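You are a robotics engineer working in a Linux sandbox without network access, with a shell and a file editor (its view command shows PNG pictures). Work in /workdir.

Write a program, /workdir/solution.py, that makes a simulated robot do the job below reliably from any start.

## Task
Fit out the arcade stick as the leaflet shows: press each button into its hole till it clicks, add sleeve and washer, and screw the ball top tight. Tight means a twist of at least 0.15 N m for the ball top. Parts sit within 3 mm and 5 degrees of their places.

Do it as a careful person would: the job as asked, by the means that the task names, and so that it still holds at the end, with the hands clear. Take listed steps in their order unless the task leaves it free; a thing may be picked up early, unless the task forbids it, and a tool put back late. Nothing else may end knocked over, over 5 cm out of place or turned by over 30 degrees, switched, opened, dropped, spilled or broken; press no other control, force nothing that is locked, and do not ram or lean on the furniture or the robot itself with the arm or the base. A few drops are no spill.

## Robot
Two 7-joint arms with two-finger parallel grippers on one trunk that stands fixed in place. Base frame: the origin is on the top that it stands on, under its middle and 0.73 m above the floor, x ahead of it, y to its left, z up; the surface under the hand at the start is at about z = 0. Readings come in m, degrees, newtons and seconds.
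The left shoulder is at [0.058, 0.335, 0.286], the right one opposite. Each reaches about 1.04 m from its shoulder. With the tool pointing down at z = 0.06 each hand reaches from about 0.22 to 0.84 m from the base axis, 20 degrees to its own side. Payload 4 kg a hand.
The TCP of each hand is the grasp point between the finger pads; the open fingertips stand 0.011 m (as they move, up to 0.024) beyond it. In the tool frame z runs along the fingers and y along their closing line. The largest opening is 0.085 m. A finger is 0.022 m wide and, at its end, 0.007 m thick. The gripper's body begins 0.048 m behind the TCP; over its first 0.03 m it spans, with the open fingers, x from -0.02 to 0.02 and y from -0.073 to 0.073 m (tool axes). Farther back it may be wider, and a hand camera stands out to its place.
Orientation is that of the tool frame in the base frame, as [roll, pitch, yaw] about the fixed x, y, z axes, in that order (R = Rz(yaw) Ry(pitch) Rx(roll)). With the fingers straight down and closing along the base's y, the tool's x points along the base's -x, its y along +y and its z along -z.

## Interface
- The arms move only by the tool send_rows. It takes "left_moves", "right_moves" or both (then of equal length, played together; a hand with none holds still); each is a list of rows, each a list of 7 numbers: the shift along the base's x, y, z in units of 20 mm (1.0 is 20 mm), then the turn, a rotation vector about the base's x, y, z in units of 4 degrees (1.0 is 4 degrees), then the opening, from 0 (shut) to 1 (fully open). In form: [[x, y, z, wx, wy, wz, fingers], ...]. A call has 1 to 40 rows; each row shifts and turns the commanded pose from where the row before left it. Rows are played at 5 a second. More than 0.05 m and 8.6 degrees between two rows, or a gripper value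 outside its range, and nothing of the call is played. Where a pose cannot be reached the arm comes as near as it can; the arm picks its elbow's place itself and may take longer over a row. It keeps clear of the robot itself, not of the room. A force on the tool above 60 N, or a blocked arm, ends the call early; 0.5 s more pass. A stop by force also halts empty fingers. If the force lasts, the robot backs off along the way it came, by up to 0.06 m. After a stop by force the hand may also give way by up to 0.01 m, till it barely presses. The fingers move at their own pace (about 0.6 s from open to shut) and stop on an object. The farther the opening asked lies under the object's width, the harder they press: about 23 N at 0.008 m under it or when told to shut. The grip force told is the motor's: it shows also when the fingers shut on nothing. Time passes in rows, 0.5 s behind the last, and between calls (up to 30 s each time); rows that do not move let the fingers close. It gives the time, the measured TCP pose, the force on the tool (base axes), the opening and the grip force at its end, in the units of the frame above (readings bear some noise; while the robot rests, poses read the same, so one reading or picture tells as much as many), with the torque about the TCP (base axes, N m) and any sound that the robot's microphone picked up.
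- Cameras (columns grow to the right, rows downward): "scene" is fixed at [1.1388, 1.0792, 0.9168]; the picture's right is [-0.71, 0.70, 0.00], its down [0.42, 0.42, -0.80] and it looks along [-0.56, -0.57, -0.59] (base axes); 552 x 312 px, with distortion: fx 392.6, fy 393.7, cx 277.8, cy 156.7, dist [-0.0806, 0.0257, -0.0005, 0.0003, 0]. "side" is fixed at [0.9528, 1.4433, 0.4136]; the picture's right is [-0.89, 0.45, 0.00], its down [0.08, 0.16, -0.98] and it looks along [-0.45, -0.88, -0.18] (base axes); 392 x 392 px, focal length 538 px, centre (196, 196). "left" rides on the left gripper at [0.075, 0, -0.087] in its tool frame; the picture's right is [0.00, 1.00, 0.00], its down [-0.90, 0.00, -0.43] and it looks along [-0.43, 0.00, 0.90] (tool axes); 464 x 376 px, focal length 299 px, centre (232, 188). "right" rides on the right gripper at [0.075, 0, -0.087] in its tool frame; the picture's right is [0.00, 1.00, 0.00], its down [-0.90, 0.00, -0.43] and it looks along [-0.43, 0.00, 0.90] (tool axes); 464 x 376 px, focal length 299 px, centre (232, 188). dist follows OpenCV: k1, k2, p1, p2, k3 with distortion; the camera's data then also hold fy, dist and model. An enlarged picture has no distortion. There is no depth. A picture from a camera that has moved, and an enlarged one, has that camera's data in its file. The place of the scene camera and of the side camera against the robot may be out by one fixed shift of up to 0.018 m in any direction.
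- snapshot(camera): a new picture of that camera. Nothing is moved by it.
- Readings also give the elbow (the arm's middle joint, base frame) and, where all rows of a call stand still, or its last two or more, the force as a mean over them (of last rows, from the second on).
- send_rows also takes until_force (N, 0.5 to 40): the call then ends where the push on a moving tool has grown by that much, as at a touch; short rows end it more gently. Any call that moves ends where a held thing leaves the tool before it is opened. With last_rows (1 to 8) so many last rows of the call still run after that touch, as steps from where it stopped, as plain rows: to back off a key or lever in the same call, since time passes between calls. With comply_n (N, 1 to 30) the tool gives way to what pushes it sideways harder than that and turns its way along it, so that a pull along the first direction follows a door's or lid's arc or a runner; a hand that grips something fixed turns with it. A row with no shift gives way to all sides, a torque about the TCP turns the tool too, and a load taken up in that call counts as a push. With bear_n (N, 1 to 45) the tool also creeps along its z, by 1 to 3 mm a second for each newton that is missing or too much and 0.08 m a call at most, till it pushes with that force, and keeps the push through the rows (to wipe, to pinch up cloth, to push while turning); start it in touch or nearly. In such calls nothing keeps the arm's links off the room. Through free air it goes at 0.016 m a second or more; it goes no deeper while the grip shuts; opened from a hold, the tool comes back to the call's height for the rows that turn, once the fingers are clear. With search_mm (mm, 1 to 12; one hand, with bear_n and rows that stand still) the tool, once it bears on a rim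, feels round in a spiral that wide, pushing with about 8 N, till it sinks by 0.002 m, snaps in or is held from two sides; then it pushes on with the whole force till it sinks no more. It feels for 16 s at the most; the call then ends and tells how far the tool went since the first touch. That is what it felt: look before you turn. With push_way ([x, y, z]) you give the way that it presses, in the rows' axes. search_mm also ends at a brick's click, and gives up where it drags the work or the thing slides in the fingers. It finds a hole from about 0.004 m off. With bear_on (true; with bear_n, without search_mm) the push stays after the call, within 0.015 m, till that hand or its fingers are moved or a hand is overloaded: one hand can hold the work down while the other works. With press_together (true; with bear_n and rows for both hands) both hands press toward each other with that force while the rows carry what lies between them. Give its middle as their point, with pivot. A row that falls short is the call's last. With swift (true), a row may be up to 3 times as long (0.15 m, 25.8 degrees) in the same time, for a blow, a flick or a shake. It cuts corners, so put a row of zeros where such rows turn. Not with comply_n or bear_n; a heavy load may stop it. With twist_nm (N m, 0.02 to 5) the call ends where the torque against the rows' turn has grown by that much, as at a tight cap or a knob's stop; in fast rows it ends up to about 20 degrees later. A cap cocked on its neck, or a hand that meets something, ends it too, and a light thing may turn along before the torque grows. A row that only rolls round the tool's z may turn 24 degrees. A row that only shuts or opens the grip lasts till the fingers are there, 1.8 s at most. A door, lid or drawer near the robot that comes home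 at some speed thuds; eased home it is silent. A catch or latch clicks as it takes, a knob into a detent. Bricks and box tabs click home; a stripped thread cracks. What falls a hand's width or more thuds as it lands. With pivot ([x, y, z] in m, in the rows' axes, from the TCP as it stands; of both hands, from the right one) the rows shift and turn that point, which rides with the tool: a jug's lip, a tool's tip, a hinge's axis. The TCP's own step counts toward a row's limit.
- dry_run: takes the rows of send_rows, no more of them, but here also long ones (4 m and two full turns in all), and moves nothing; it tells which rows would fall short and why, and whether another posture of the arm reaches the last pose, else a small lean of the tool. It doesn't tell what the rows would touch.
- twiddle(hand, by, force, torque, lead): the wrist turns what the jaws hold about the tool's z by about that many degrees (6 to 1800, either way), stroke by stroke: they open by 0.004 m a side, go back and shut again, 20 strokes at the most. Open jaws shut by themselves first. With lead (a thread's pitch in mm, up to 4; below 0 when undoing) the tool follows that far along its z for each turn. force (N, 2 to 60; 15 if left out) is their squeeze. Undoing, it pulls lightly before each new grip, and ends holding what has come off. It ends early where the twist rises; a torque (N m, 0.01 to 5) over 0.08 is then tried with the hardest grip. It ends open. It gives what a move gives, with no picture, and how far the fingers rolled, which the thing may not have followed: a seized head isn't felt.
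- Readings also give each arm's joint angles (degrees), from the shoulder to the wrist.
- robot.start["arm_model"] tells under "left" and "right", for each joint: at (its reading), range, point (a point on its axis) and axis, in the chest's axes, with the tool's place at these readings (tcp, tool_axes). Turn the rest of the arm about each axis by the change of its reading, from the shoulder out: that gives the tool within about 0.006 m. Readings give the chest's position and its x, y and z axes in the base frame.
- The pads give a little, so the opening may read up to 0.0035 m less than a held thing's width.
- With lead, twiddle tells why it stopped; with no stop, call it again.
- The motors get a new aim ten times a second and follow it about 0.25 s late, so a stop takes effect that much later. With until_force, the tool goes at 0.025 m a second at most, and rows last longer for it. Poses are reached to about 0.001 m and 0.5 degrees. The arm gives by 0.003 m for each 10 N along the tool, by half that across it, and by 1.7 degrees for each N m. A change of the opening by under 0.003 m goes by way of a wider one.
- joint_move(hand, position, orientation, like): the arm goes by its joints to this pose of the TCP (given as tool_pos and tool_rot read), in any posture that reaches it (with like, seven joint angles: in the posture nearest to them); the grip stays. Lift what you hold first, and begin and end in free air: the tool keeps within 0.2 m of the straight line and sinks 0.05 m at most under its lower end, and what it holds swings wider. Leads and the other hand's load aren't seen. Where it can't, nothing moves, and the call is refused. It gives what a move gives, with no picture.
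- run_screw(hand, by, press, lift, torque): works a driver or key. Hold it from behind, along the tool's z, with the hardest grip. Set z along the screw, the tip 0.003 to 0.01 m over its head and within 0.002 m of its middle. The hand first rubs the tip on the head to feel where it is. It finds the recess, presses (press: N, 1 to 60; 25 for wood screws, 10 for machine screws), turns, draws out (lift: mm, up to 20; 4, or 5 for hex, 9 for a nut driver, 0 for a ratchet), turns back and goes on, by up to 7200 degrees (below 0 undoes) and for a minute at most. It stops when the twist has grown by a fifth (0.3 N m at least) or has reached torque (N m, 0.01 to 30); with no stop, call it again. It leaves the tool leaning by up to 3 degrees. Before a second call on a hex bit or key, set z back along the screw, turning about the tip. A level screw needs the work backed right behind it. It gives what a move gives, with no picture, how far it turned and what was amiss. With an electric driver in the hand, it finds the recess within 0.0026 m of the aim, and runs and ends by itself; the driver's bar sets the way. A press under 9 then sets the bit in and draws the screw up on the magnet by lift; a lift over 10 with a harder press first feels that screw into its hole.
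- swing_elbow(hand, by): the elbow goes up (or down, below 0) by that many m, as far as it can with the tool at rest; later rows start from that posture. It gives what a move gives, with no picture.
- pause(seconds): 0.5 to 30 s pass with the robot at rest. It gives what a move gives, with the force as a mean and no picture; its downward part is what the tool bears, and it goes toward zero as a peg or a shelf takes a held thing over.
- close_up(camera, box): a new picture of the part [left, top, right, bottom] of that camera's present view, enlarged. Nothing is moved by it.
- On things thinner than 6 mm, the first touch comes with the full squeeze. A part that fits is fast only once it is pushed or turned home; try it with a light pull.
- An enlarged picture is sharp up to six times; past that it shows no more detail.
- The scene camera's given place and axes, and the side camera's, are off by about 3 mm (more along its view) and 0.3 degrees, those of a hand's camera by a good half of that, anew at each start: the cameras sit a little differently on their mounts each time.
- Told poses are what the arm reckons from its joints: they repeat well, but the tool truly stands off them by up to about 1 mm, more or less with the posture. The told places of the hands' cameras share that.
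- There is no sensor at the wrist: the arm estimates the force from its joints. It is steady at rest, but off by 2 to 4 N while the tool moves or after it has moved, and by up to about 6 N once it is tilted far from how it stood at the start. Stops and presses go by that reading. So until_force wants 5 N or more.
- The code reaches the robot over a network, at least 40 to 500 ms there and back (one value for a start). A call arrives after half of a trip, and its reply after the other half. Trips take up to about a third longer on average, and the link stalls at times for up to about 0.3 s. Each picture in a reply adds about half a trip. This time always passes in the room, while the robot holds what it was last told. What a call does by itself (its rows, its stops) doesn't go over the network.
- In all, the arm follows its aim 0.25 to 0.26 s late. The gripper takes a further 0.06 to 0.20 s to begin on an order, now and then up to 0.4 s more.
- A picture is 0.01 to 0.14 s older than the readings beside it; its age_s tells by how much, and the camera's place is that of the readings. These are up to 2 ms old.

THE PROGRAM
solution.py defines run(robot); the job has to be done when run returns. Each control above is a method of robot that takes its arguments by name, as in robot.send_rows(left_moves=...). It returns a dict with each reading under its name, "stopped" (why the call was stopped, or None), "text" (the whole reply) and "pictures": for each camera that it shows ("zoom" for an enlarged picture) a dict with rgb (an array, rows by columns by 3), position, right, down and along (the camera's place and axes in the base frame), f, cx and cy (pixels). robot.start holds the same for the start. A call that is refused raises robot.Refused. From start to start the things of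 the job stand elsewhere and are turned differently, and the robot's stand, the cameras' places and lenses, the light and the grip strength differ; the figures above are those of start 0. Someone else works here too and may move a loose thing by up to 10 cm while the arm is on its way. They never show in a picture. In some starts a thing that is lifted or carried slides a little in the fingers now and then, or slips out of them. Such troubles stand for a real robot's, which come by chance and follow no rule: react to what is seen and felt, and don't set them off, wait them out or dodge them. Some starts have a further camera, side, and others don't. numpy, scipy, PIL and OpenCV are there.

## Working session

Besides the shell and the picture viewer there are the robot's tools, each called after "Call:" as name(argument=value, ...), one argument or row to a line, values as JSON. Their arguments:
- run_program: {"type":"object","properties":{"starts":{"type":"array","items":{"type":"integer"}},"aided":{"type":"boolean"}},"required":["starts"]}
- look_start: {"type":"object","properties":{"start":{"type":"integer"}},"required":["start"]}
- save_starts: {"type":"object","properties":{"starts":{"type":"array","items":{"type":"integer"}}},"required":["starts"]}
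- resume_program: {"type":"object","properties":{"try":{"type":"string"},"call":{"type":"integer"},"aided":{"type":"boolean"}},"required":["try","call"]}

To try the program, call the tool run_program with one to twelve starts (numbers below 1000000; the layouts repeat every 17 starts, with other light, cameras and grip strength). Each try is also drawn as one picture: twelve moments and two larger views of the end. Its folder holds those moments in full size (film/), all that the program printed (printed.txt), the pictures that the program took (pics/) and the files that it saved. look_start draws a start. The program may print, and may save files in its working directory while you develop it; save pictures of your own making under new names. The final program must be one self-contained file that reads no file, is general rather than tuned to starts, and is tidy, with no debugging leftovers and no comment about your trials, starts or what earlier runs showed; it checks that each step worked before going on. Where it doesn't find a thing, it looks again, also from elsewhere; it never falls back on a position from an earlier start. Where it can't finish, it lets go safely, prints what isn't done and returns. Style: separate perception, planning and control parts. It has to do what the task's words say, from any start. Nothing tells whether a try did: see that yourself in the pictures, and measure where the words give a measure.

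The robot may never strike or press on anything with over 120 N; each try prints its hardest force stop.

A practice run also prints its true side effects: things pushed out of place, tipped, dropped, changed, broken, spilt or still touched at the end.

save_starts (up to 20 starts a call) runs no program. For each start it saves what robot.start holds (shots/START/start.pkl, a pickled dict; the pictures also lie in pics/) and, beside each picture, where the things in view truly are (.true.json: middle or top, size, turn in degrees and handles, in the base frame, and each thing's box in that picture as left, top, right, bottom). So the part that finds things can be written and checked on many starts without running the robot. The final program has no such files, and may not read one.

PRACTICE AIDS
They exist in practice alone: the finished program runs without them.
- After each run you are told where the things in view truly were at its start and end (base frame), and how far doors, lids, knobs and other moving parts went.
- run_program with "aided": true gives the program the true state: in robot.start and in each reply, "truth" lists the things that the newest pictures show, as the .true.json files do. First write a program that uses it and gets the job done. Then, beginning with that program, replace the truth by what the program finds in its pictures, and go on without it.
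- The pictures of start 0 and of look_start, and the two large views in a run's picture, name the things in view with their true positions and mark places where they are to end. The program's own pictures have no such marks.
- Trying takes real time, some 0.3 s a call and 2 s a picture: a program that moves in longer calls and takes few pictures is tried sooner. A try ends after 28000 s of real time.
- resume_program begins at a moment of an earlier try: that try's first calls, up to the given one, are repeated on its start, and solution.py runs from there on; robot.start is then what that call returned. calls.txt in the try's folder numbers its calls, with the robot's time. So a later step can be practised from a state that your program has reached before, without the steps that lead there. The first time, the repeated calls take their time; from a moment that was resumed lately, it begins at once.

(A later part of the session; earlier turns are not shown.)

```bash
cd /workdir; wc -l src/*.py; cat dev/build.sh; cat src/10_common.py
```

```text
   302 src/10_common.py
    97 src/20_view.py
   116 src/22_edges.py
   185 src/24_parts.py
   154 src/26_scene.py
   611 src/30_planning.py
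   224 src/40_control.py
   250 src/50_lookout.py
   423 src/60_job.py
  2362 total
#!/bin/bash
cd /workdir; cat src/*.py "$@" > solution.py
"""Fit out the arcade stick: nine snap-in buttons, shaft sleeve, dust washer and ball top.

The file has five parts: what the things look like, perception, planning, control and the job.
Lengths are in metres, and angles in radians unless a name or a comment says degrees.
"""
import re
from dataclasses import dataclass, field, replace
from functools import cached_property

import cv2
import numpy as np
from scipy import ndimage
from scipy.sparse.csgraph import dijkstra
from scipy.spatial.transform import Rotation

# ======================================================================================
# Geometry and the things of the job
# ======================================================================================

UP = np.array([0.0, 0.0, 1.0])


def unit(v):
    v = np.asarray(v, float)
    return v / np.maximum(np.linalg.norm(v, axis=-1, keepdims=True), 1e-12)


def length(v):
    return np.linalg.norm(v, axis=-1)


def turn(rotvec):
    """Rotation matrices from rotation vectors."""
    return Rotation.from_rotvec(rotvec).as_matrix()


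def spin(axis, angles):
    """Rotation matrices about one axis, for many angles."""
    k = np.cross(np.eye(3), axis)
    angles = np.asarray(angles, float)[..., None, None]
    return np.eye(3) + np.sin(angles) * k + (1 - np.cos(angles)) * (k @ k)


def rotvec_of(matrix):
    return Rotation.from_matrix(matrix).as_rotvec()


def angle_between(a, b):
    """In degrees."""
    return np.degrees(np.arccos(np.clip(np.sum(unit(a) * unit(b), -1), -1, 1)))


def frame_about(axis):
    """A rotation whose third column is the axis."""
    z = unit(axis)
    x = unit(np.cross([0.0, 1.0, 0.0] if abs(z[2]) > 0.7 else UP, z))
    return np.column_stack([x, np.cross(z, x), z])


def align(a, b):
    """The shortest rotation that takes direction a to direction b."""
    normal = np.cross(a, b)
    if length(normal) < 1e-9:
        normal = frame_about(a)[:, 0]
    return turn(unit(normal) * np.radians(angle_between(a, b)))


def direction(azimuth, tilt):
    """Unit vector that leans from the vertical by tilt toward azimuth (both in degrees)."""
    a, t = np.radians(azimuth), np.radians(tilt)
    return np.array([np.cos(a) * np.sin(t), np.sin(a) * np.sin(t), np.cos(t)])


def table_grid(low, high, cell):
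    x, y = np.meshgrid(np.arange(low[0], high[0], cell), np.arange(low[1], high[1], cell), indexing="ij")
    return np.stack([x, y, np.zeros_like(x)], -1)


@dataclass(frozen=True, eq=False)
class Pose:
    """A frame: its origin p and its axes R (columns)."""
    p: np.ndarray
    R: np.ndarray

    def to_world(self, points):
        return self.p + np.asarray(points) @ self.R.T

    def to_local(self, points):
        return (np.asarray(points) - self.p) @ self.R

    def shifted(self, by):
        return Pose(self.p + by, self.R)


class Shape:
    """A solid of revolution, given in mm. Heights run along its axis from the point where it is gripped."""

    def __init__(self, profile, rims, bite, rests, max_lean):
        self.profile = np.array(profile) / 1000             # corners (radius, height) from the bottom up
        self.rims = np.reshape(rims, (-1, 2)) / 1000        # the circles that show as edges
        self.bite = bite / 1000                             # how far the fingertips reach past the grip point
        self.rests = rests                                  # degrees from upright at which it stays lying
        self.max_lean = max_lean                            # degrees that the tool may lean while fitting it
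        self.radius = self.profile[:, 0].max()
        self.width = 2 * self.radius
        self.bottom, self.top = self.profile[[0, -1], 1]
        self.walls = [(a, b) for a, b in zip(self.profile, self.profile[1:]) if b[1] > a[1]]


def button_shape(flange):
    body, plunger = flange - 2.1, flange - 4.1
    foot = [(body - 2, -25.5), (body, -22.7)]
    collar = [(body, -1.5), (flange, -1.5), (flange, 1.4), (flange - 0.9, 2.3), (plunger + 0.3, 2.3)]
    cap = [(plunger, 5.1), (plunger - 1.1, 5.9)]
    return Shape(foot + collar + [(plunger, 2.3)] + cap, rims=foot + collar + cap, bite=4.5, rests=(0, 86), max_lean=30)


BIG_BUTTON, START_BUTTON = button_shape(16.5), button_shape(13.5)
SLEEVE = Shape([(6.55, -25), (6.55, 6.3), (5.85, 7)], rims=[(4.8, -25), (6.55, -25), (6.55, 6.3), (5.85, 7), (4.8, 7)],
               bite=6, rests=(0, 90), max_lean=50)
WASHER = Shape([(19, -1), (19, 1)], rims=[(19, -1), (19, 1), (7.2, 1)], bite=3.5, rests=(0,), max_lean=20)
BALL = Shape([(17.5, -16.5), (17.5, 17.5)], rims=[], bite=9, rests=(0, 65, 90), max_lean=0)
SHAPES = dict(red=BIG_BUTTON, yellow=BIG_BUTTON, green=BIG_BUTTON, blue=BIG_BUTTON, white=BIG_BUTTON,
              start=START_BUTTON, sleeve=SLEEVE, washer=WASHER, ball=BALL)

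MAT_THICKNESS = 0.006
CASE_HALF = np.array([0.145, 0.098])
CASE_HEIGHT = 0.052
PANEL_HEIGHT = MAT_THICKNESS + CASE_HEIGHT
STUD_TOP = 0.035    # over the panel

# The printed rings on the panel (x, y, radius), in the case's frame, which has z = 0 on the panel.
RINGS = np.array([[-82, 0, 29.6], [-34, 70, 15.05],
                  [-2, 14, 17.75], [34, 28, 17.75], [70, 28, 17.75], [106, 22, 17.75],
                  [-2, -25, 17.75], [34, -11, 17.75], [70, -11, 17.75], [106, -17, 17.75]]) / 1000
STICK = 0

# The leaflet's steps in order: the kind of part, its ring, and the height of its grip point when home.
STEPS = (("start", 1, 0.002),
         ("red", 2, 0.002), ("yellow", 3, 0.002), ("green", 4, 0.002), ("blue", 5, 0.002),
         ("white", 6, 0.002), ("blue", 7, 0.002), ("red", 8, 0.002), ("yellow", 9, 0.002),
         ("sleeve", STICK, 0.019), ("washer", STICK, 0.001), ("ball", STICK, 0.0425))

# The leaflet's frame lies in the middle of its lower edge, x along that edge and y toward the wall.
LEAFLET_HALF_WIDTH = 0.21
LEAFLET_TOP = np.array([0.0, 0.159, 0.265])
# Its drawings: left, right, bottom and top in mm from the lower left corner, and how dark each is.
LEAFLET_DRAWINGS = ((34, 116, 192, 241, 1), (153, 272, 179, 215, 0.6), (300, 387, 192, 241, 0.5),
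                    (32, 118, 103, 152, 0.5), (176, 274, 90, 147, 0.6), (310, 410, 90, 147, 0.6),
                    (39, 135, 6, 49, 0.6), (149, 253, 15, 78, 1), (290, 389, 5, 72, 1))


@dataclass(eq=False)
class Part:
    kind: str
    centre: np.ndarray      # the grip point
    axis: np.ndarray
    score: float = 0.0      # the share of its edges that were found in the picture
    shown: float = 0.0      # mm of its edges that the picture should show

    def evidence(self, charge=0.3):
        """The length of edge that was found, less a charge on all that was looked for."""
        return self.shown * (self.score - charge)

    def turned_to(self, axis):
        """The same part, turned about its middle."""
        return Part(self.kind, self.middle - axis * (self.shape.bottom + self.shape.top) / 2, axis, self.score)

    def flipped(self):
        return self.turned_to(-self.axis)

    @property
    def shape(self):
        return SHAPES[self.kind]

    @cached_property
    def frame(self):
        return Pose(self.centre, frame_about(self.axis))

    @property
    def middle(self):
        return self.centre + self.axis * (self.shape.bottom + self.shape.top) / 2

    @property
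    def tilt(self):
        return angle_between(self.axis, UP)

    def overhang(self, way):
        """How far it stands out from its grip point in a direction."""
        if self.shape is BALL:
            return BALL.radius
        along = self.axis @ way
        return (self.shape.profile @ [np.sqrt(max(1 - along ** 2, 0)), along]).max()

    @property
    def lowest(self):
        """Height of its lowest point."""
        return self.centre[2] - self.overhang(-UP)

    @property
    def span(self):
        """Its extent along y, which for a held part is the fingers' closing line."""
        return self.overhang([0, 1, 0]) + self.overhang([0, -1, 0])

    def in_frame(self, pose):
        return Part(self.kind, pose.to_local(self.centre), self.axis @ pose.R, self.score)

    def out_of_frame(self, pose):
        return Part(self.kind, pose.to_world(self.centre), pose.R @ self.axis, self.score)


CELL = 0.004
TABLE = table_grid((-0.4, -0.8), (1.2, 1.2), CELL) + MAT_THICKNESS * UP


class Heap:
    """The cloth on the table, mapped on the grid TABLE. It hides table behind it, so one look at bare table counts."""
    HEIGHT = 0.11
    AREAS = (0.004, 0.06)       # the least and the most that it may cover, in square metres

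    def __init__(self):
        self.covered, self.bare = np.zeros((2, *TABLE.shape[:2]), bool)
        self.outside = np.ones(TABLE.shape[:2], np.float32)

    def add(self, covered, bare):
        self.covered, self.bare = self.covered | covered, self.bare | bare
        heap = ndimage.binary_opening(ndimage.binary_fill_holes(self.covered & ~self.bare), iterations=2)
        if heap.sum() * CELL ** 2 > self.AREAS[0]:
            cells = ndimage.distance_transform_edt(~heap) - ndimage.distance_transform_edt(heap)
            self.outside = (CELL * cells).astype(np.float32)

    def distance(self, points):
        """A rough distance to the heap, which is taken to rise steeply from a low rim."""
        outside = sample(self.outside, (points - TABLE[0, 0])[..., 1::-1] / CELL)
        return np.maximum(0.45 * np.maximum(points[..., 2] - 0.02, 0) + 0.9 * outside, points[..., 2] - self.HEIGHT)


@dataclass
class World:
    """What is known about the table. Perception fills it in and planning reads it."""
    case: Pose = None
    leaflet: Pose = None
    loose: list = field(default_factory=list)       # parts, in the base frame
    fitted: list = field(default_factory=list)      # parts, in the case's frame
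    cloth: Heap = field(default_factory=Heap)
    level: list = field(default_factory=list)       # spots seen to be bare and level
    table: list = field(default_factory=list)       # spots where things have stood, so there is table there
    doubts: list = field(default_factory=list)      # points where a part was seen that could not be taken

    @property
    def parts(self):
        return self.loose + [part.out_of_frame(self.case) for part in self.fitted]

    def loose_ones(self, kind):
        return [part for part in self.loose if part.kind == kind]

    def missing(self, kind):
        return sum(step[0] == kind for step in STEPS) - sum(part.kind == kind for part in self.loose + self.fitted)

    def replace(self, old, new):
        self.loose[self.loose.index(old)] = new
        return new

    def home(self, step, height=None):
        """Where the part of this step belongs, or its pose with the grip point at another height over the panel."""
        kind, ring, seated = step
        return Part(kind, np.r_[RINGS[ring, :2], seated if height is None else height], UP).out_of_frame(self.case)

    def floor_under(self, part):
        if self.over_case(part.centre):
            return self.case.to_world(self.case.to_local(part.centre) * [1, 1, 0])[2]
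        return MAT_THICKNESS if part.lowest > MAT_THICKNESS / 2 else 0.0

    def over_case(self, points, border=0.0):
        if self.case is None:
            return np.zeros(np.shape(points)[:-1], bool)
        return (np.abs(self.case.to_local(points)[..., :2]) < CASE_HALF + border).all(-1)


# The gripper, in the tool frame.
FULL_GAP = 0.0852
FINGER_HALF_WIDTH = 0.011
CAMERA_PLACE = np.array([0.075, 0.0, -0.087])
CAMERA_AXES = np.array([[0.0, 1.0, 0.0], [-0.9021, 0.0, -0.4316], [-0.4316, 0.0, 0.9021]])


def tip_reach(gap):
    """How far the fingertips stand beyond the TCP; the fingers swing on parallel links."""
    return np.sqrt(0.05715 ** 2 - (gap / 2 - 0.0049) ** 2) - 0.03274


def finger_boxes(gap):
    """Lower and upper corners of boxes that make up the two fingers."""
    y, z, w = gap / 2, tip_reach(gap), FINGER_HALF_WIDTH
    one = np.array([[[-w, y, z - 0.038], [w, y + 0.007, z]],
                    [[-w, y + 0.007, z - 0.04], [w, y + 0.0135, z - 0.006]],
                    [[-0.019, max(y - 0.012, min(y, 0.007)), z - 0.075], [0.019, y + 0.032, z - 0.04]]])
    other = one.copy()
    other[:, :, 1] = -one[:, ::-1, 1]
    return np.concatenate([one, other])
```

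```bash
cd /workdir; cat src/30_planning.py
```

```text
# ======================================================================================
# Planning
# ======================================================================================

HOVER = 0.108           # the hand and its load travel above this height, which clears the things on the table
MAX_SLANT = 62          # degrees that the tool may point away from straight down
APPROACH_PLAY = 0.011   # how much wider than a part the fingers stand when they come for it
RELEASE_PLAY = 0.005    # and when they let go of it


@dataclass(frozen=True)
class Fitting:
    """Heights of a part's grip point over the panel on its way in."""
    entry: float        # where it first meets its hole or the shaft
    caught: float       # where it can no longer miss
    releases: tuple     # where it may be let go, the best first
    tilts: tuple = (0,)     # degrees by which it may be askew


BUTTON_FITTING = Fitting(0.0255, 0.0200, (0.007, 0.0105, 0.014, 0.018))
FITTINGS = {BIG_BUTTON: BUTTON_FITTING, START_BUTTON: BUTTON_FITTING,
            SLEEVE: Fitting(0.060, 0.046, (0.019, 0.027, 0.035)),
            WASHER: Fitting(0.036, 0.024, (0.007, 0.012, 0.018), tilts=(0, 6)),
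            BALL: Fitting(0.051, 0.0485, (0.044,))}


def apply(R, v):
    return np.einsum("...ij,...j->...i", R, v)


class Chain:
    """Kinematics of one arm, for many postures at once."""
    SWIVELS = np.radians(np.arange(-100, 101, 20))

    def __init__(self, model, chest):
        self.limits = np.radians(model["range"])
        self.points = chest.to_world(model["point"])
        self.axes = unit(model["axis"]) @ chest.R.T
        self.tcp = chest.to_world(model["tcp"])
        self.tool = chest.R @ Rotation.from_matrix(np.transpose(model["tool_axes"])).as_matrix()
        straight = self.forward(-np.radians(model["at"])[None])
        self.tcp, self.tool, self.points, self.axes = (x[0] for x in straight)
        self.signs = np.sign([a[2] if i % 2 == 0 else a[1] for i, a in enumerate(self.axes)])
        self.shoulder = self.points[1]

    def forward(self, q):
        """TCP, tool axes, joint points and joint axes of the postures q."""
        R, t = np.tile(np.eye(3), (len(q), 1, 1)), np.zeros((len(q), 3))
        points, axes = [], []
        for i in range(7):
            points.append(R @ self.points[i] + t)
            axes.append(R @ self.axes[i])
            R = R @ spin(self.axes[i], q[:, i])
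            t = points[-1] - R @ self.points[i]
        return R @ self.tcp + t, R @ self.tool, np.stack(points, 1), np.stack(axes, 1)

    def pose(self, q):
        p, R, _, _ = self.forward(q[None])
        return Pose(p[0], R[0])

    def track(self, q, p, R, steps=4):
        """Takes the postures q to the poses (p, R) by least joint motion; tells which arrive."""
        for step in range(steps + 1):
            tcp, tool, points, axes = self.forward(q)
            twist = 0.5 * np.cross(tool, R, axis=1).sum(2)
            error = np.concatenate([p - tcp, 0.3 * twist], 1)
            if step < steps:
                J = np.concatenate([np.cross(axes, tcp[:, None] - points), 0.3 * axes], 2)
                normal = J.transpose(0, 2, 1) @ J + 2e-5 * np.eye(6)
                dq = (J @ np.linalg.solve(normal, error[..., None]))[..., 0]
                q = q + dq * np.minimum(1, 0.4 / (np.abs(dq).max(1, keepdims=True) + 1e-9))
        return q, length(error) < 5e-4

    def slack(self, q):
        """Degrees left to the nearest joint limit; a stretched elbow and a wound-up shoulder count as limits."""
        room = np.degrees(np.minimum(q - self.limits[:, 0], self.limits[:, 1] - q))
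        bend = np.degrees(q[:, 3])
        room[:, 3] = np.minimum(bend - 14, 3 * (np.degrees(self.limits[3, 1]) - bend))
        winding = np.degrees(q[:, [0, 2]] @ self.signs[[0, 2]])
        return np.minimum(room.min(1), 175 - np.abs(winding))

    def solve(self, p, R):
        """Postures that reach the poses (p, R), and for each the number of its pose."""
        upper, fore = np.diff(self.points[[1, 3, 5], 2])
        reach = p - R[:, :, 2] * (self.tcp[2] - self.points[5, 2]) - self.shoulder
        index = np.repeat(np.flatnonzero((length(reach) > 0.22) & (length(reach) < upper + fore)),
                          len(self.SWIVELS))
        if not len(index):
            return np.zeros((0, 7)), index
        swivel = np.resize(self.SWIVELS, len(index))[:, None]
        span, n = length(reach[index])[:, None], unit(reach[index])
        side = unit(np.cross(UP, n))
        out = np.cos(swivel) * np.cross(n, side) + np.sin(swivel) * side
        along = (upper ** 2 - fore ** 2 + span ** 2) / (2 * span)
        z = (along * n + np.sqrt(np.maximum(upper ** 2 - along ** 2, 0)) * out) / upper
        y = np.cross(out, n)
        arm = np.stack([np.cross(y, z), y, z], 2)
        bend = np.arccos(np.clip((span[:, 0] ** 2 - upper ** 2 - fore ** 2) / (2 * upper * fore), -1, 1))
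        wrist = (arm @ spin([0.0, 1.0, 0.0], bend)).transpose(0, 2, 1) @ R[index] @ self.tool.T
        q = np.concatenate([np.column_stack([self._zyz(arm, a), bend, self._zyz(wrist, b)])
                            for a in (1, -1) for b in (1, -1)]) * self.signs
        index = np.tile(index, 4)
        keep = self.slack(q) > -10
        q, arrived = self.track(q[keep], p[index[keep]], R[index[keep]], 3)
        good = arrived & (self.slack(q) > 3)
        return q[good], index[keep][good]

    @staticmethod
    def _zyz(M, sign):
        return np.column_stack([np.arctan2(sign * M[:, 1, 2], sign * M[:, 0, 2]),
                                sign * np.arccos(np.clip(M[:, 2, 2], -1, 1)),
                                np.arctan2(sign * M[:, 2, 1], -sign * M[:, 2, 0])])

    def links(self, q):
        """Shoulder, elbow, wrist, the root of the gripper, the TCP and the camera of each posture."""
        tcp, tool, points, _ = self.forward(q)
        return np.stack([points[:, 1], points[:, 3], points[:, 5], tcp - 0.11 * tool[:, :, 2], tcp,
                         tcp + tool @ np.array([0.07, 0.0, -0.12])], 1)

    @cached_property
    def rest_postures(self):
        """Postures with the hand near the shoulder and well over the table."""
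        azimuth, radius, height, yaw, pitch = (x.ravel() for x in np.meshgrid(
            np.sign(self.shoulder[1]) * np.arange(-60, 121, 20), (0.2, 0.27, 0.35), (0.19, 0.26, 0.34),
            (-90, 0, 90, 180), (0, 25)))
        p = self.shoulder * [1, 1, 0] + radius[:, None] * direction(azimuth, 0 * azimuth + 90).T + height[:, None] * UP
        q = self.solve(p, tool_axes(azimuth + yaw, pitch))[0]
        return q[self.slack(q) > 8]


def box_distance(local, low, high):
    d = np.maximum(low - local, local - high)
    return length(np.maximum(d, 0)) + np.minimum(d.max(-1), 0)


def cylinder_distance(points, base, axis, radius, bottom, top):
    offset = points - base
    h = offset @ axis
    out = np.sqrt(np.maximum(np.einsum("...i,...i", offset, offset) - h * h, 0)) - radius
    over = np.maximum(bottom - h, h - top)
    return np.hypot(np.maximum(out, 0), np.maximum(over, 0)) + np.minimum(np.maximum(out, over), 0)


def segment_distance(points, a, b):
    t = np.clip(np.sum((points - a) * (b - a), -1) / np.sum((b - a) ** 2, -1), 0, 1)
    return length(points - a - t[..., None] * (b - a))


def outside_hull(spots, corners):
    """How far spots (x, y) lie outside the convex hull of others; below 0 inside."""
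    hull = cv2.convexHull(np.array(corners, np.float32))[:, 0].astype(float)
    outward = unit(np.roll(hull, -1, 0) - hull)[:, ::-1] * [1, -1]
    return (spots @ outward.T - np.sum(hull * outward, 1)).max(-1)


def part_distance(points, part):
    if part.shape is BALL:
        return length(points - part.centre) - BALL.radius
    return np.min([cylinder_distance(points, part.centre, part.axis, max(a[0], b[0]), a[1], b[1])
                   for a, b in part.shape.walls], 0)


def hand_spheres(gap):
    """Spheres (x, y, z, radius) that cover the gripper and its camera, in the tool frame."""
    y, z = gap / 2, tip_reach(gap)
    finger = [(x, y + dy, z - dz, 0.0) for x in (-FINGER_HALF_WIDTH, 0.0, FINGER_HALF_WIDTH)
              for dy, dz in ((0, 0), (0.007, 0), (0.0135, 0.007))]
    finger += [(x, y + 0.0065, z - dz, 0.007) for x in (-0.005, 0.005) for dz in (0.016, 0.026, 0.036)]
    finger += [(0, y + 0.015, z - 0.055, 0.02), (0, (y + 0.065) / 2, -0.05, 0.023), (0, 0.054, -0.078, 0.023)]
    finger = np.array(finger)
    body = [(0, 0, -0.075, 0.03), (0, 0, -0.115, 0.04), (0, 0, -0.155, 0.042), (-0.04, 0, -0.1, 0.026),
            (0.079, 0, -0.1, 0.028), (0.05, 0, -0.115, 0.016),
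            (0.06, -0.028, -0.153, 0.024), (0.06, 0.028, -0.153, 0.024)]
    return np.concatenate([finger, finger * [1, -1, 1, 1], body])


def load_spheres(held):
    """Spheres that cover a held part, in the tool frame."""
    shape = held.shape
    if shape in (BALL, WASHER):
        return np.array([[*held.centre, shape.radius]])
    heights = np.linspace(shape.bottom + 0.6 * shape.radius, shape.top - 0.5 * shape.radius, 3)
    return np.array([[*(held.centre + h * held.axis), 1.15 * shape.radius] for h in heights])


def place_spheres(p, R, spheres):
    return p[:, None] + np.einsum("nij,kj->nki", R, spheres[:, :3])


def lowest_point(p, R, spheres):
    return (place_spheres(p, R, spheres)[..., 2] - spheres[:, 3]).min(1)


@dataclass
class Obstacles:
    """Distance to all that one arm must not touch. Things known only roughly are padded."""
    world: World
    own: Chain
    other_links: np.ndarray
    parts: list
    floor: float = MAT_THICKNESS
    cloth_give: float = 0.0     # how far the hand may brush into the cloth

    def without(self, part):
        return replace(self, parts=[p for p in self.parts
                                    if p.kind != part.kind or length(p.centre - part.centre) > 0.012])

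    def with_floor(self, height):
        return replace(self, floor=height)

    def robot(self, points):
        """The post between the arms and the other arm."""
        a = self.other_links
        found = [cylinder_distance(points, np.zeros(3), UP, 0.051, 0.0, 0.09),
                 box_distance(points, np.array([-0.11, -0.036, 0.075]), np.array([0.074, 0.036, 0.125])),
                 segment_distance(points, np.array([0.0, 0.0, 0.11]), np.array([-0.24, 0.0, 1.05])) - 0.05,
                 segment_distance(points, a[0] * [1, 1, 0], a[0]) - 0.07,
                 segment_distance(points, a[0], a[1]) - 0.085, segment_distance(points, a[1], a[2]) - 0.08,
                 segment_distance(points, a[2], a[3]) - 0.075, segment_distance(points, a[3], a[4]) - 0.095,
                 length(points - a[5]) - 0.08]
        return np.min(found, 0)

    def room(self, points):
        """The table, the leaflet's stand, the wall with its shelf behind it, and the next workplace."""
        found = points[..., 2] - self.floor
        if self.world.leaflet is None:
            return found
        local = self.world.leaflet.to_local(points)
        slope = unit(LEAFLET_TOP)
        sheet = local[..., 2] * slope[1] - local[..., 1] * slope[2]
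        stand = np.max([sheet, np.abs(local[..., 0]) - LEAFLET_HALF_WIDTH, local[..., 2] - LEAFLET_TOP[2]], 0)
        shelf = box_distance(local, np.array([-9, -0.04, 0.63]), np.array([9, 9, 9]))
        brackets = box_distance(local, np.array([-9, 0.14, 0.5]), np.array([9, 9, 9]))
        neighbour = box_distance(local, np.array([0.7, -9, -9]), np.array([9, 9, 0.28]))
        return np.min([found, stand - 0.008, 0.175 - local[..., 1], shelf, brackets, neighbour], 0)

    def things(self, points):
        """The case with its shaft and the parts; beyond 0.06 m the distance to a part is not told."""
        world, found = self.world, np.full(points.shape[:-1], np.inf)
        if world.case is not None:
            local = world.case.to_local(points)
            found = np.minimum(box_distance(local, np.r_[-CASE_HALF, -PANEL_HEIGHT], np.r_[CASE_HALF, 0]),
                               cylinder_distance(local, np.r_[RINGS[STICK, :2], 0], UP, 0.0045, 0, STUD_TOP))
        for part in self.parts:
            near = (np.abs(points - part.centre) < 0.1).all(-1)
            found[near] = np.minimum(found[near], part_distance(points[near], part))
        return found

    def clearance(self, points, radii):
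        """Least distance from each row of spheres to anything."""
        found = np.min([self.robot(points), self.room(points), self.things(points),
                        self.world.cloth.distance(points) + self.cloth_give], 0)
        return (found - radii).min(-1)

    def hand_clearance(self, p, R, spheres):
        points = place_spheres(p, R, spheres)
        column = segment_distance(points, self.own.shoulder * [1, 1, 0], self.own.shoulder) - 0.062
        return np.minimum(self.clearance(points, spheres[:, 3]), (column - spheres[:, 3]).min(-1))

    def arm_clearance(self, q):
        links = self.own.links(q)
        points = np.concatenate([links[:, [i]] + t[:, None] * (links[:, [i + 1]] - links[:, [i]])
                                 for i, t in enumerate((np.linspace(0.3, 1, 6), np.linspace(0.2, 1, 5),
                                                        np.array([0.25, 0.5])))], 1)
        found = np.minimum(self.robot(points), self.room(points))
        found = np.minimum(found, points[..., 2] - 0.1)
        return np.minimum(found.min(1) - 0.048, segment_distance(links[:, 5], links[:, 0], links[:, 1]) - 0.095)

    def posture_clearance(self, q, spheres):
        p, R, _, _ = self.own.forward(q)
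        return np.minimum(self.hand_clearance(p, R, spheres), self.arm_clearance(q))


@dataclass
class Reach:
    """A way to bring the tool to a pose: the posture over it, from where it goes straight in."""
    cost: float
    hover: np.ndarray
    pose: Pose
    clearance: float
    index: int      # of the pose among those offered


def travel_time(a, b):
    return np.degrees(np.abs(a - b)).max(-1) / 20


def rank_reaches(obstacles, q_now, p, R, back, spheres, cost=0.0, need=0.001, count=6):
    """The best ways to reach one of the poses (p, R), each from a hover at p + back."""
    if not len(p):
        return []
    chain = obstacles.own
    back, cost = np.broadcast_to(back, p.shape), np.broadcast_to(cost, len(p))
    clear = obstacles.hand_clearance(p, R, spheres)
    index = np.flatnonzero(clear > need)
    if back.any():
        for share in (0.15, 0.35, 0.65, 1.0):
            index = index[obstacles.hand_clearance(p[index] + share * back[index], R[index], spheres) > need]
    cost = cost + 150 * np.maximum(0.012 - clear, 0)
    index = index[np.argsort(cost[index], kind="stable")]
    for batch in np.array_split(index, max(1, len(index) // 150)):
        hover, which = chain.solve(p[batch] + back[batch], R[batch])
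        which = batch[which]
        if not len(which):
            continue
        q, arrived = chain.track(hover, p[which], R[which])
        slack = np.minimum(chain.slack(hover), chain.slack(q))
< truncated lines 308-346 >
...] * UP,
                                  np.tile(end_R, (4, 1, 1)), 6)
    nodes = np.concatenate([ends, lifted[arrived & (chain.slack(lifted) > 2)]])
    between = np.linspace(start, goal, 7)[1:-1]
    raised, arrived = chain.track(between, chain.forward(between)[0] * [1, 1, 0] + (end_p[:, 2].max() + 0.03) * UP,
                                  chain.forward(between)[1], 6)
    nodes = np.concatenate([nodes, between, raised[arrived & (chain.slack(raised) > 2)]])
    blocked = {(0, 1)}
    free = set()
    for spread in (0.0, 0.25, 0.5, 0.9):
        if spread:
            extra = start + rng.random((250, 1)) * (goal - start) + rng.normal(0, spread, (250, 7))
            extra = extra[(chain.slack(extra) > 5) & (chain.forward(extra)[1][:, 2, 2] < -0.3)]
            nodes = np.concatenate([nodes, extra[obstacles.posture_clearance(extra, spheres) > 0.025][:30]])
        usable = np.r_[True, True, obstacles.posture_clearance(nodes[2:], spheres) > min(0.014, at_ends.min())]
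        cost = (travel_time(nodes[:, None], nodes[None]) + 1.2) * np.outer(usable, usable)
        cost += 3 * chain.forward(nodes)[0][:, 2] * (cost > 0)
        for _ in range(120):
            for i, j in blocked:
                cost[i, j] = cost[j, i] = 0
            distance, previous = dijkstra(cost, indices=0, return_predecessors=True)
            if not np.isfinite(distance[1]):
                break
            path = [1]
            while path[0] != 0:
                path.insert(0, previous[path[0]])
            for edge in zip(path, path[1:]):
                if edge not in free and not is_free(nodes[edge[0]], nodes[edge[1]]):
                    blocked.add(edge)
                    break
                free.add(edge)
            else:
                return list(nodes[path[1:]])
    return None


def plan_views(obstacles, q_now, target, distances, spheres, slant=0.0, earlier=(), side=None):
    """Ways to aim the hand's camera at a point, about slant degrees off the vertical, unlike the earlier views.

    side is the direction from the point toward the camera's wanted place, if that matters.
    """
    yaw, pitch, distance = (x.ravel() for x in np.meshgrid(np.arange(0, 360, 20), np.arange(-26, 50, 12), distances))
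    R = tool_axes(yaw, pitch)
    along = R @ CAMERA_AXES[2]
    p = target - along * distance[:, None] - R @ CAMERA_PLACE
    cost = 0.06 * np.abs(angle_between(along, -UP) - slant) + 15 * np.abs(distance - distances[0])
    if side is not None:
        cost = cost + 0.1 * angle_between(along[:, :2], -side[:2])
    for view in earlier:
        cost = cost + 0.08 * np.maximum(1.3 * slant - angle_between(along, view.axes[2]), 0)
        cost = cost + 0.04 * np.maximum(90 - angle_between(R[:, :, 1], view.axes[0]), 0)
    return rank_reaches(obstacles.with_floor(HOVER - 0.025), q_now, p, R, np.zeros(3), spheres, cost, need=0.025)


def plan_parking(obstacles, q_now, work, other_shoulder):
    """Postures in which this arm is out of the other's way to the work, the best first; it stays if it may."""
    chain = obstacles.own
    q = np.concatenate([q_now[None], chain.rest_postures])
    links = chain.links(q)
    body = np.concatenate([links[:, 1:], (links[:, 1:] + links[:, :-1]) / 2], 1)[..., :2]
    apart = np.min([segment_distance(body, other_shoulder[:2], spot[:2]).min(1) for spot in work], 0)
    cost = 0.3 * travel_time(q, q_now) + 3 * length(links[:, 4] - links[0, 4]) - 25 * np.minimum(apart, 0.24)
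    near = np.argsort(cost)[:2500]
    room = obstacles.with_floor(HOVER + 0.02).posture_clearance(q[near], hand_spheres(FULL_GAP))
    room[near == 0] = 0.07
    order = np.argsort(cost[near] - 20 * np.minimum(room, 0.07))
    return np.concatenate([q[near[order[room[order] > 0.02][:6]]], q[:1]])


def rise_to_hover(p, R, spheres):
    return np.maximum(HOVER - lowest_point(p, R, spheres), 0.045)[:, None]


def plain_grip(kind, lean):
    """A part as it sits in the fingers, in the tool frame, when the tool leans from its axis by some degrees."""
    shape = SHAPES[kind]
    return Part(kind, (tip_reach(shape.width) - shape.bite) * UP, UP @ tool_axes(0, lean))


@dataclass
class Grasp:
    reach: Reach
    held: Part      # as it will sit in the fingers
    low: bool       # the fingertips have to go down to the floor
    widths: tuple   # the least and the most that the fingers may close on


def plan_grasps(obstacles, q_now, part, lean, noise):
    """Ways to grip a part with the tool leaning from its axis; noise(n) gives n costs that vary the choice."""
    shape, floor = part.shape, obstacles.world.floor_under(part)
    R = part.frame.R @ tool_axes(np.arange(0, 360, 10), lean)
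    R = R[(angle_between(R[:, :, 2], -UP) < MAX_SLANT) & (np.abs(R[:, 2, 1]) < 0.37)]
    p = part.centre - R[:, :, 2] * (tip_reach(shape.width) - shape.bite)
    spheres = np.concatenate([hand_spheres(shape.width + APPROACH_PLAY), hand_spheres(shape.width)[:9]])
    padded = spheres + np.outer(spheres[:, 3] > 0.01, [0, 0, 0, 0.004])
    rise = np.maximum(floor + 0.002 - lowest_point(p, R, padded), 0)
    p = p + rise[:, None] * (UP - R[:, :, 1] * R[:, 2, 1:2]) / (1 - R[:, 2, 1:2] ** 2)
    grip = np.einsum("nji,nj->ni", R, part.centre - p + 0.0016 * UP * (rise[:, None] > 0))
    keep = (grip[:, 2] < tip_reach(shape.width) + 0.0005 * (shape is SLEEVE) - 0.0004) & (np.abs(grip[:, 0]) < 0.008)
    p, R, rise, grip = (np.concatenate([x[keep]] * 2) for x in (p, R, rise, grip))
    slanted = np.arange(len(p)) >= len(p) / 2
    way = np.where(slanted[:, None], R[:, :, 2] / R[:, 2:, 2], UP)
    cost = 0.015 * angle_between(R[:, :, 2], -UP) + 3 * np.abs(R[:, 2, 1]) + 2 * slanted + noise(len(p))
    reaches = rank_reaches(obstacles.with_floor(-0.02), q_now, p, R, way * rise_to_hover(p, R, spheres),
                           hand_spheres(shape.width + APPROACH_PLAY), cost + 0.04 * abs(lean), need=0.0012)
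    return [Grasp(r, Part(part.kind, grip[r.index], part.axis @ r.pose.R), rise[r.index] > 0, (shape.width,) * 2)
            for r in reaches]


def squared_up(held):
    """The closing fingers turn a part that lies roughly across them till it lies flat against their pads."""
    return held if held.shape is BALL or abs(held.axis[1]) > 0.6 else held.turned_to(unit(held.axis * [1, 0, 1]))


def plan_pinch(obstacles, q_now, part, can_follow, noise):
    """Ways to pinch a part from above whichever way it lies, only to get it out of a tight place."""
    shape, floor, cloth = part.shape, obstacles.world.floor_under(part), obstacles.world.cloth
    obstacles = replace(obstacles.without(part), floor=-0.02, cloth_give=0.04)
    widest = max(Part(part.kind, part.centre, direction(90, tilt)).span for tilt in range(0, 91, 5))
    grasps = []
    for width, asides in ((shape.width + 0.002, (0, -5, 5, -10, 10)), (widest, (0, -6, 6))):
        heading = np.degrees(np.arctan2(part.axis[1], part.axis[0]))
        yaw, pitch, aside = (x.ravel() for x in np.meshgrid(heading + np.arange(0, 360, 10), (0, 18, -18, 36, -36),
                                                            asides))
        R = tool_axes(yaw, pitch)
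        p = part.middle + R[:, :, 0] * aside[:, None] / 1000 - R[:, :, 2] * (tip_reach(shape.width) - 0.008)
        spheres = hand_spheres(width + APPROACH_PLAY)
        rise = floor + 0.002 - lowest_point(p, R, np.concatenate([spheres, hand_spheres(shape.width)]))
        p = p + np.maximum(rise, 0)[:, None] * UP
        oblique = np.abs(np.sin(2 * np.radians(angle_between(R[:, :, 1], part.axis)))) * (shape is not BALL)
        to_cloth = cloth.distance(place_spheres(p, R, spheres)) - spheres[:, 3]
        cost = (0.04 * np.abs(pitch) + 0.15 * np.abs(aside) + 4 * oblique + noise(len(p))
                + 500 * np.maximum(0.006 - to_cloth[:, spheres[:, 3] == 0].min(1), 0)
                + 150 * np.maximum(0.006 - to_cloth.min(1), 0))
        fits = np.flatnonzero([part.in_frame(Pose(part.centre, axes)).span <= width + 1e-4 for axes in R])
        p, R, cost, rise = p[fits], R[fits], cost[fits], rise[fits]
        reaches = rank_reaches(obstacles, q_now, p, R, UP * rise_to_hover(p, R, spheres), spheres, cost, 0.0012)
        grasps += [Grasp(r, squared_up(part.in_frame(r.pose)), rise[r.index] > 0, (1.6 * shape.radius, width))
                   for r in reaches]
    grasps = sorted(grasps, key=lambda g: g.reach.cost)[:6]
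    return grasps if grasps and can_follow(grasps[0].held, grasps[0].reach.hover) else []


def plan_pick(obstacles, q_now, part, max_lean, can_follow, noise):
    """The best grasps of a part among those after which can_follow(held, posture) finds a way on."""
    found = []
    for size in (x for x in (0, 10, 19, 29, 45, 57, 72, 87, 102, 117, 132) if x <= max_lean):
        for lean in {size, -size}:
            grasps = plan_grasps(obstacles, q_now, part, lean, noise)
            if grasps and can_follow(grasps[0].held, grasps[0].reach.hover):
                found += grasps
        if any(g.reach.clearance > 0.0035 and g.reach.cost < 8 for g in found):
            break
    return sorted(found, key=lambda g: g.reach.cost)[:6]


def blindness(world, p, R):
    """A cost for poses over the case from which the hand's camera sees few of the printed rings."""
    rings = world.case.to_world(RINGS * [1, 1, 0])
    x = (np.einsum("nji,nkj->nki", R, rings - p[:, None]) - CAMERA_PLACE) @ CAMERA_AXES.T
    in_sight = (np.abs(x[..., 0]) < 0.7 * x[..., 2]) & (np.abs(x[..., 1] + 0.2 * x[..., 2]) < 0.4 * x[..., 2])
    return 0.3 * np.maximum(3 - in_sight.sum(1), 0)


def plan_carry(obstacles, q_now, held, centres, costs, frame, tilt, need, drawback):
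    """Ways to bring the held part's grip point to one of the centres, its axis tilted from the frame's z.

    drawback(p, R) gives a further cost for each pose of the tool.
    """
    down = tool_axes(0, 0)
    R = np.concatenate([frame @ spin(UP, np.radians(np.arange(0, 360, 12)))
                        @ align(down @ held.axis, direction(azimuth, tilt)) @ down
                        for azimuth in ((0, 180) if tilt else (0,))])
    R = R[angle_between(R[:, :, 2], -UP) < MAX_SLANT]
    p = (np.reshape(centres, (-1, 1, 3)) - R @ held.centre).reshape(-1, 3)
    R, costs = np.tile(R, (len(centres), 1, 1)), np.repeat(costs, len(R))
    spheres = hand_spheres(held.span + RELEASE_PLAY)
    back = UP * rise_to_hover(p, R, np.concatenate([spheres, load_spheres(held)]))
    return rank_reaches(obstacles, q_now, p, R, back, spheres, costs + drawback(p, R), need)


def plan_insertion(obstacles, q_now, held, step):
    if angle_between(held.axis, -UP) > held.shape.max_lean + 6:
        return []
    world, heights = obstacles.world, np.array(FITTINGS[held.shape].releases)
    for tilt in FITTINGS[held.shape].tilts:
        reaches = plan_carry(obstacles, q_now, held, [world.home(step, h).centre for h in heights],
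                             250 * (heights - heights[0]), world.case.R, tilt, 0.002,
                             lambda p, R: blindness(world, p + 0.03 * UP, R))
        if reaches:
            return reaches
    return []


def pose_for(held, target, R):
    """The tool's pose, turned least from R, that puts the held part on the target."""
    askew = rotvec_of(align(R @ held.axis, target.axis))
    R = turn(unit(askew) * max(length(askew) - np.radians(FITTINGS[held.shape].tilts[-1]), 0)) @ R
    return Pose(target.centre - R @ held.centre, R)


def release_pose(obstacles, q_now, held, step, R):
    """The lowest pose on the way in at which the opened fingers touch nothing, or None."""
    for height in FITTINGS[held.shape].releases:
        pose = pose_for(held, obstacles.world.home(step, height), R)
        p, axes = pose.p[None], pose.R[None]
        q, arrived = obstacles.own.track(q_now[None], p, axes, 6)
        if (obstacles.hand_clearance(p, axes, hand_spheres(held.shape.width + RELEASE_PLAY))[0] > 0.0012
                and arrived[0] and obstacles.own.slack(q)[0] > 2):
            return pose
    return None


def free_spots(obstacles, near, shoulders):
    """Level spots with room around them and in easy reach from one of the shoulders, and a cost for each."""
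    world = obstacles.world
    spots = np.unique(np.round(np.reshape(world.level, (-1, 2)) / 0.002), axis=0) * 0.002
    spots = spots[outside_hull(spots, world.table) < 0.005]
    spots = np.concatenate([spots, [near[:2]]])
    points = np.column_stack([spots, np.full(len(spots), 0.02)])
    room = np.min([obstacles.things(points), world.cloth.distance(points) - 0.01, obstacles.robot(points) - 0.04], 0)
    strain = np.min([np.abs(length(spots - s[:2]) - 0.45) for s in shoulders], 0)
    cost = 4 * length(spots - near[:2]) + 60 * np.maximum(0.055 - room, 0) + 25 * np.maximum(strain - 0.15, 0)
    cost[-1] += 3
    chosen = []
    for k in np.argsort(cost):
        if room[k] > 0.022 and strain[k] < 0.26 and all(length(spots[k] - spots[j]) > 0.03 for j in chosen):
            chosen.append(k)
    return spots[chosen[:14]], cost[chosen[:14]]


def plan_put_down(obstacles, q_now, held, shoulders, tilts, noise):
    """Ways to set the held part down at the first of the tilts that the grip allows, for an arm to take it again."""
    spots, costs = free_spots(obstacles, obstacles.own.pose(q_now).p, shoulders)

    def next_grasp(p, R):
        """A lying part is taken next with the hand leaning toward its head."""
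        if not 0 < tilt < 135:
            return noise(len(p))
        axis = R @ held.axis
        then = tool_axes(np.degrees(np.arctan2(axis[:, 1], axis[:, 0])), -42)
        tcp = p + R @ held.centre - then[:, :, 2] * plain_grip(held.kind, 0).centre[2]
        room = obstacles.with_floor(-0.03).hand_clearance(tcp, then, hand_spheres(held.shape.width + APPROACH_PLAY))
        strain = np.min([np.abs(length((tcp - 0.29 * then[:, :, 2] - s)[:, :2]) - 0.48) for s in shoulders], 0)
        return 30 * np.maximum(strain - 0.12, 0) + 6 * ramp(room, 0.012, 0) + noise(len(p))

    for tilt in tilts:
        height = MAT_THICKNESS - Part(held.kind, np.zeros(3), direction(0, tilt)).lowest
        reaches = plan_carry(obstacles.with_floor(-0.005), q_now, held, np.c_[spots, np.full(len(spots), height)],
                             costs + noise(len(costs)), np.eye(3), tilt, 0.005, next_grasp)
        if reaches:
            return reaches
    return []


def plan_press(obstacles, q_now, button):
    """Ways to set the shut fingertips on the middle of a button."""
    yaw, lean = (x.ravel() for x in np.meshgrid(np.arange(0, 360, 15), (0, 10, -10, 20, -20)))
    R = button.frame.R @ tool_axes(yaw, lean)
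    low_edge = -np.sign(R[:, :, 0] @ button.axis) * 0.009 * (lean != 0)
    tips = np.column_stack([low_edge, 0 * low_edge, np.full(len(R), tip_reach(0))])
    p = button.centre + button.axis * button.shape.top - apply(R, tips)
    cost = 0.15 * np.abs(lean) + blindness(obstacles.world, p + 0.05 * UP, R)
    return rank_reaches(obstacles.without(button), q_now, p, R, 0.05 * UP, hand_spheres(0), cost)
```

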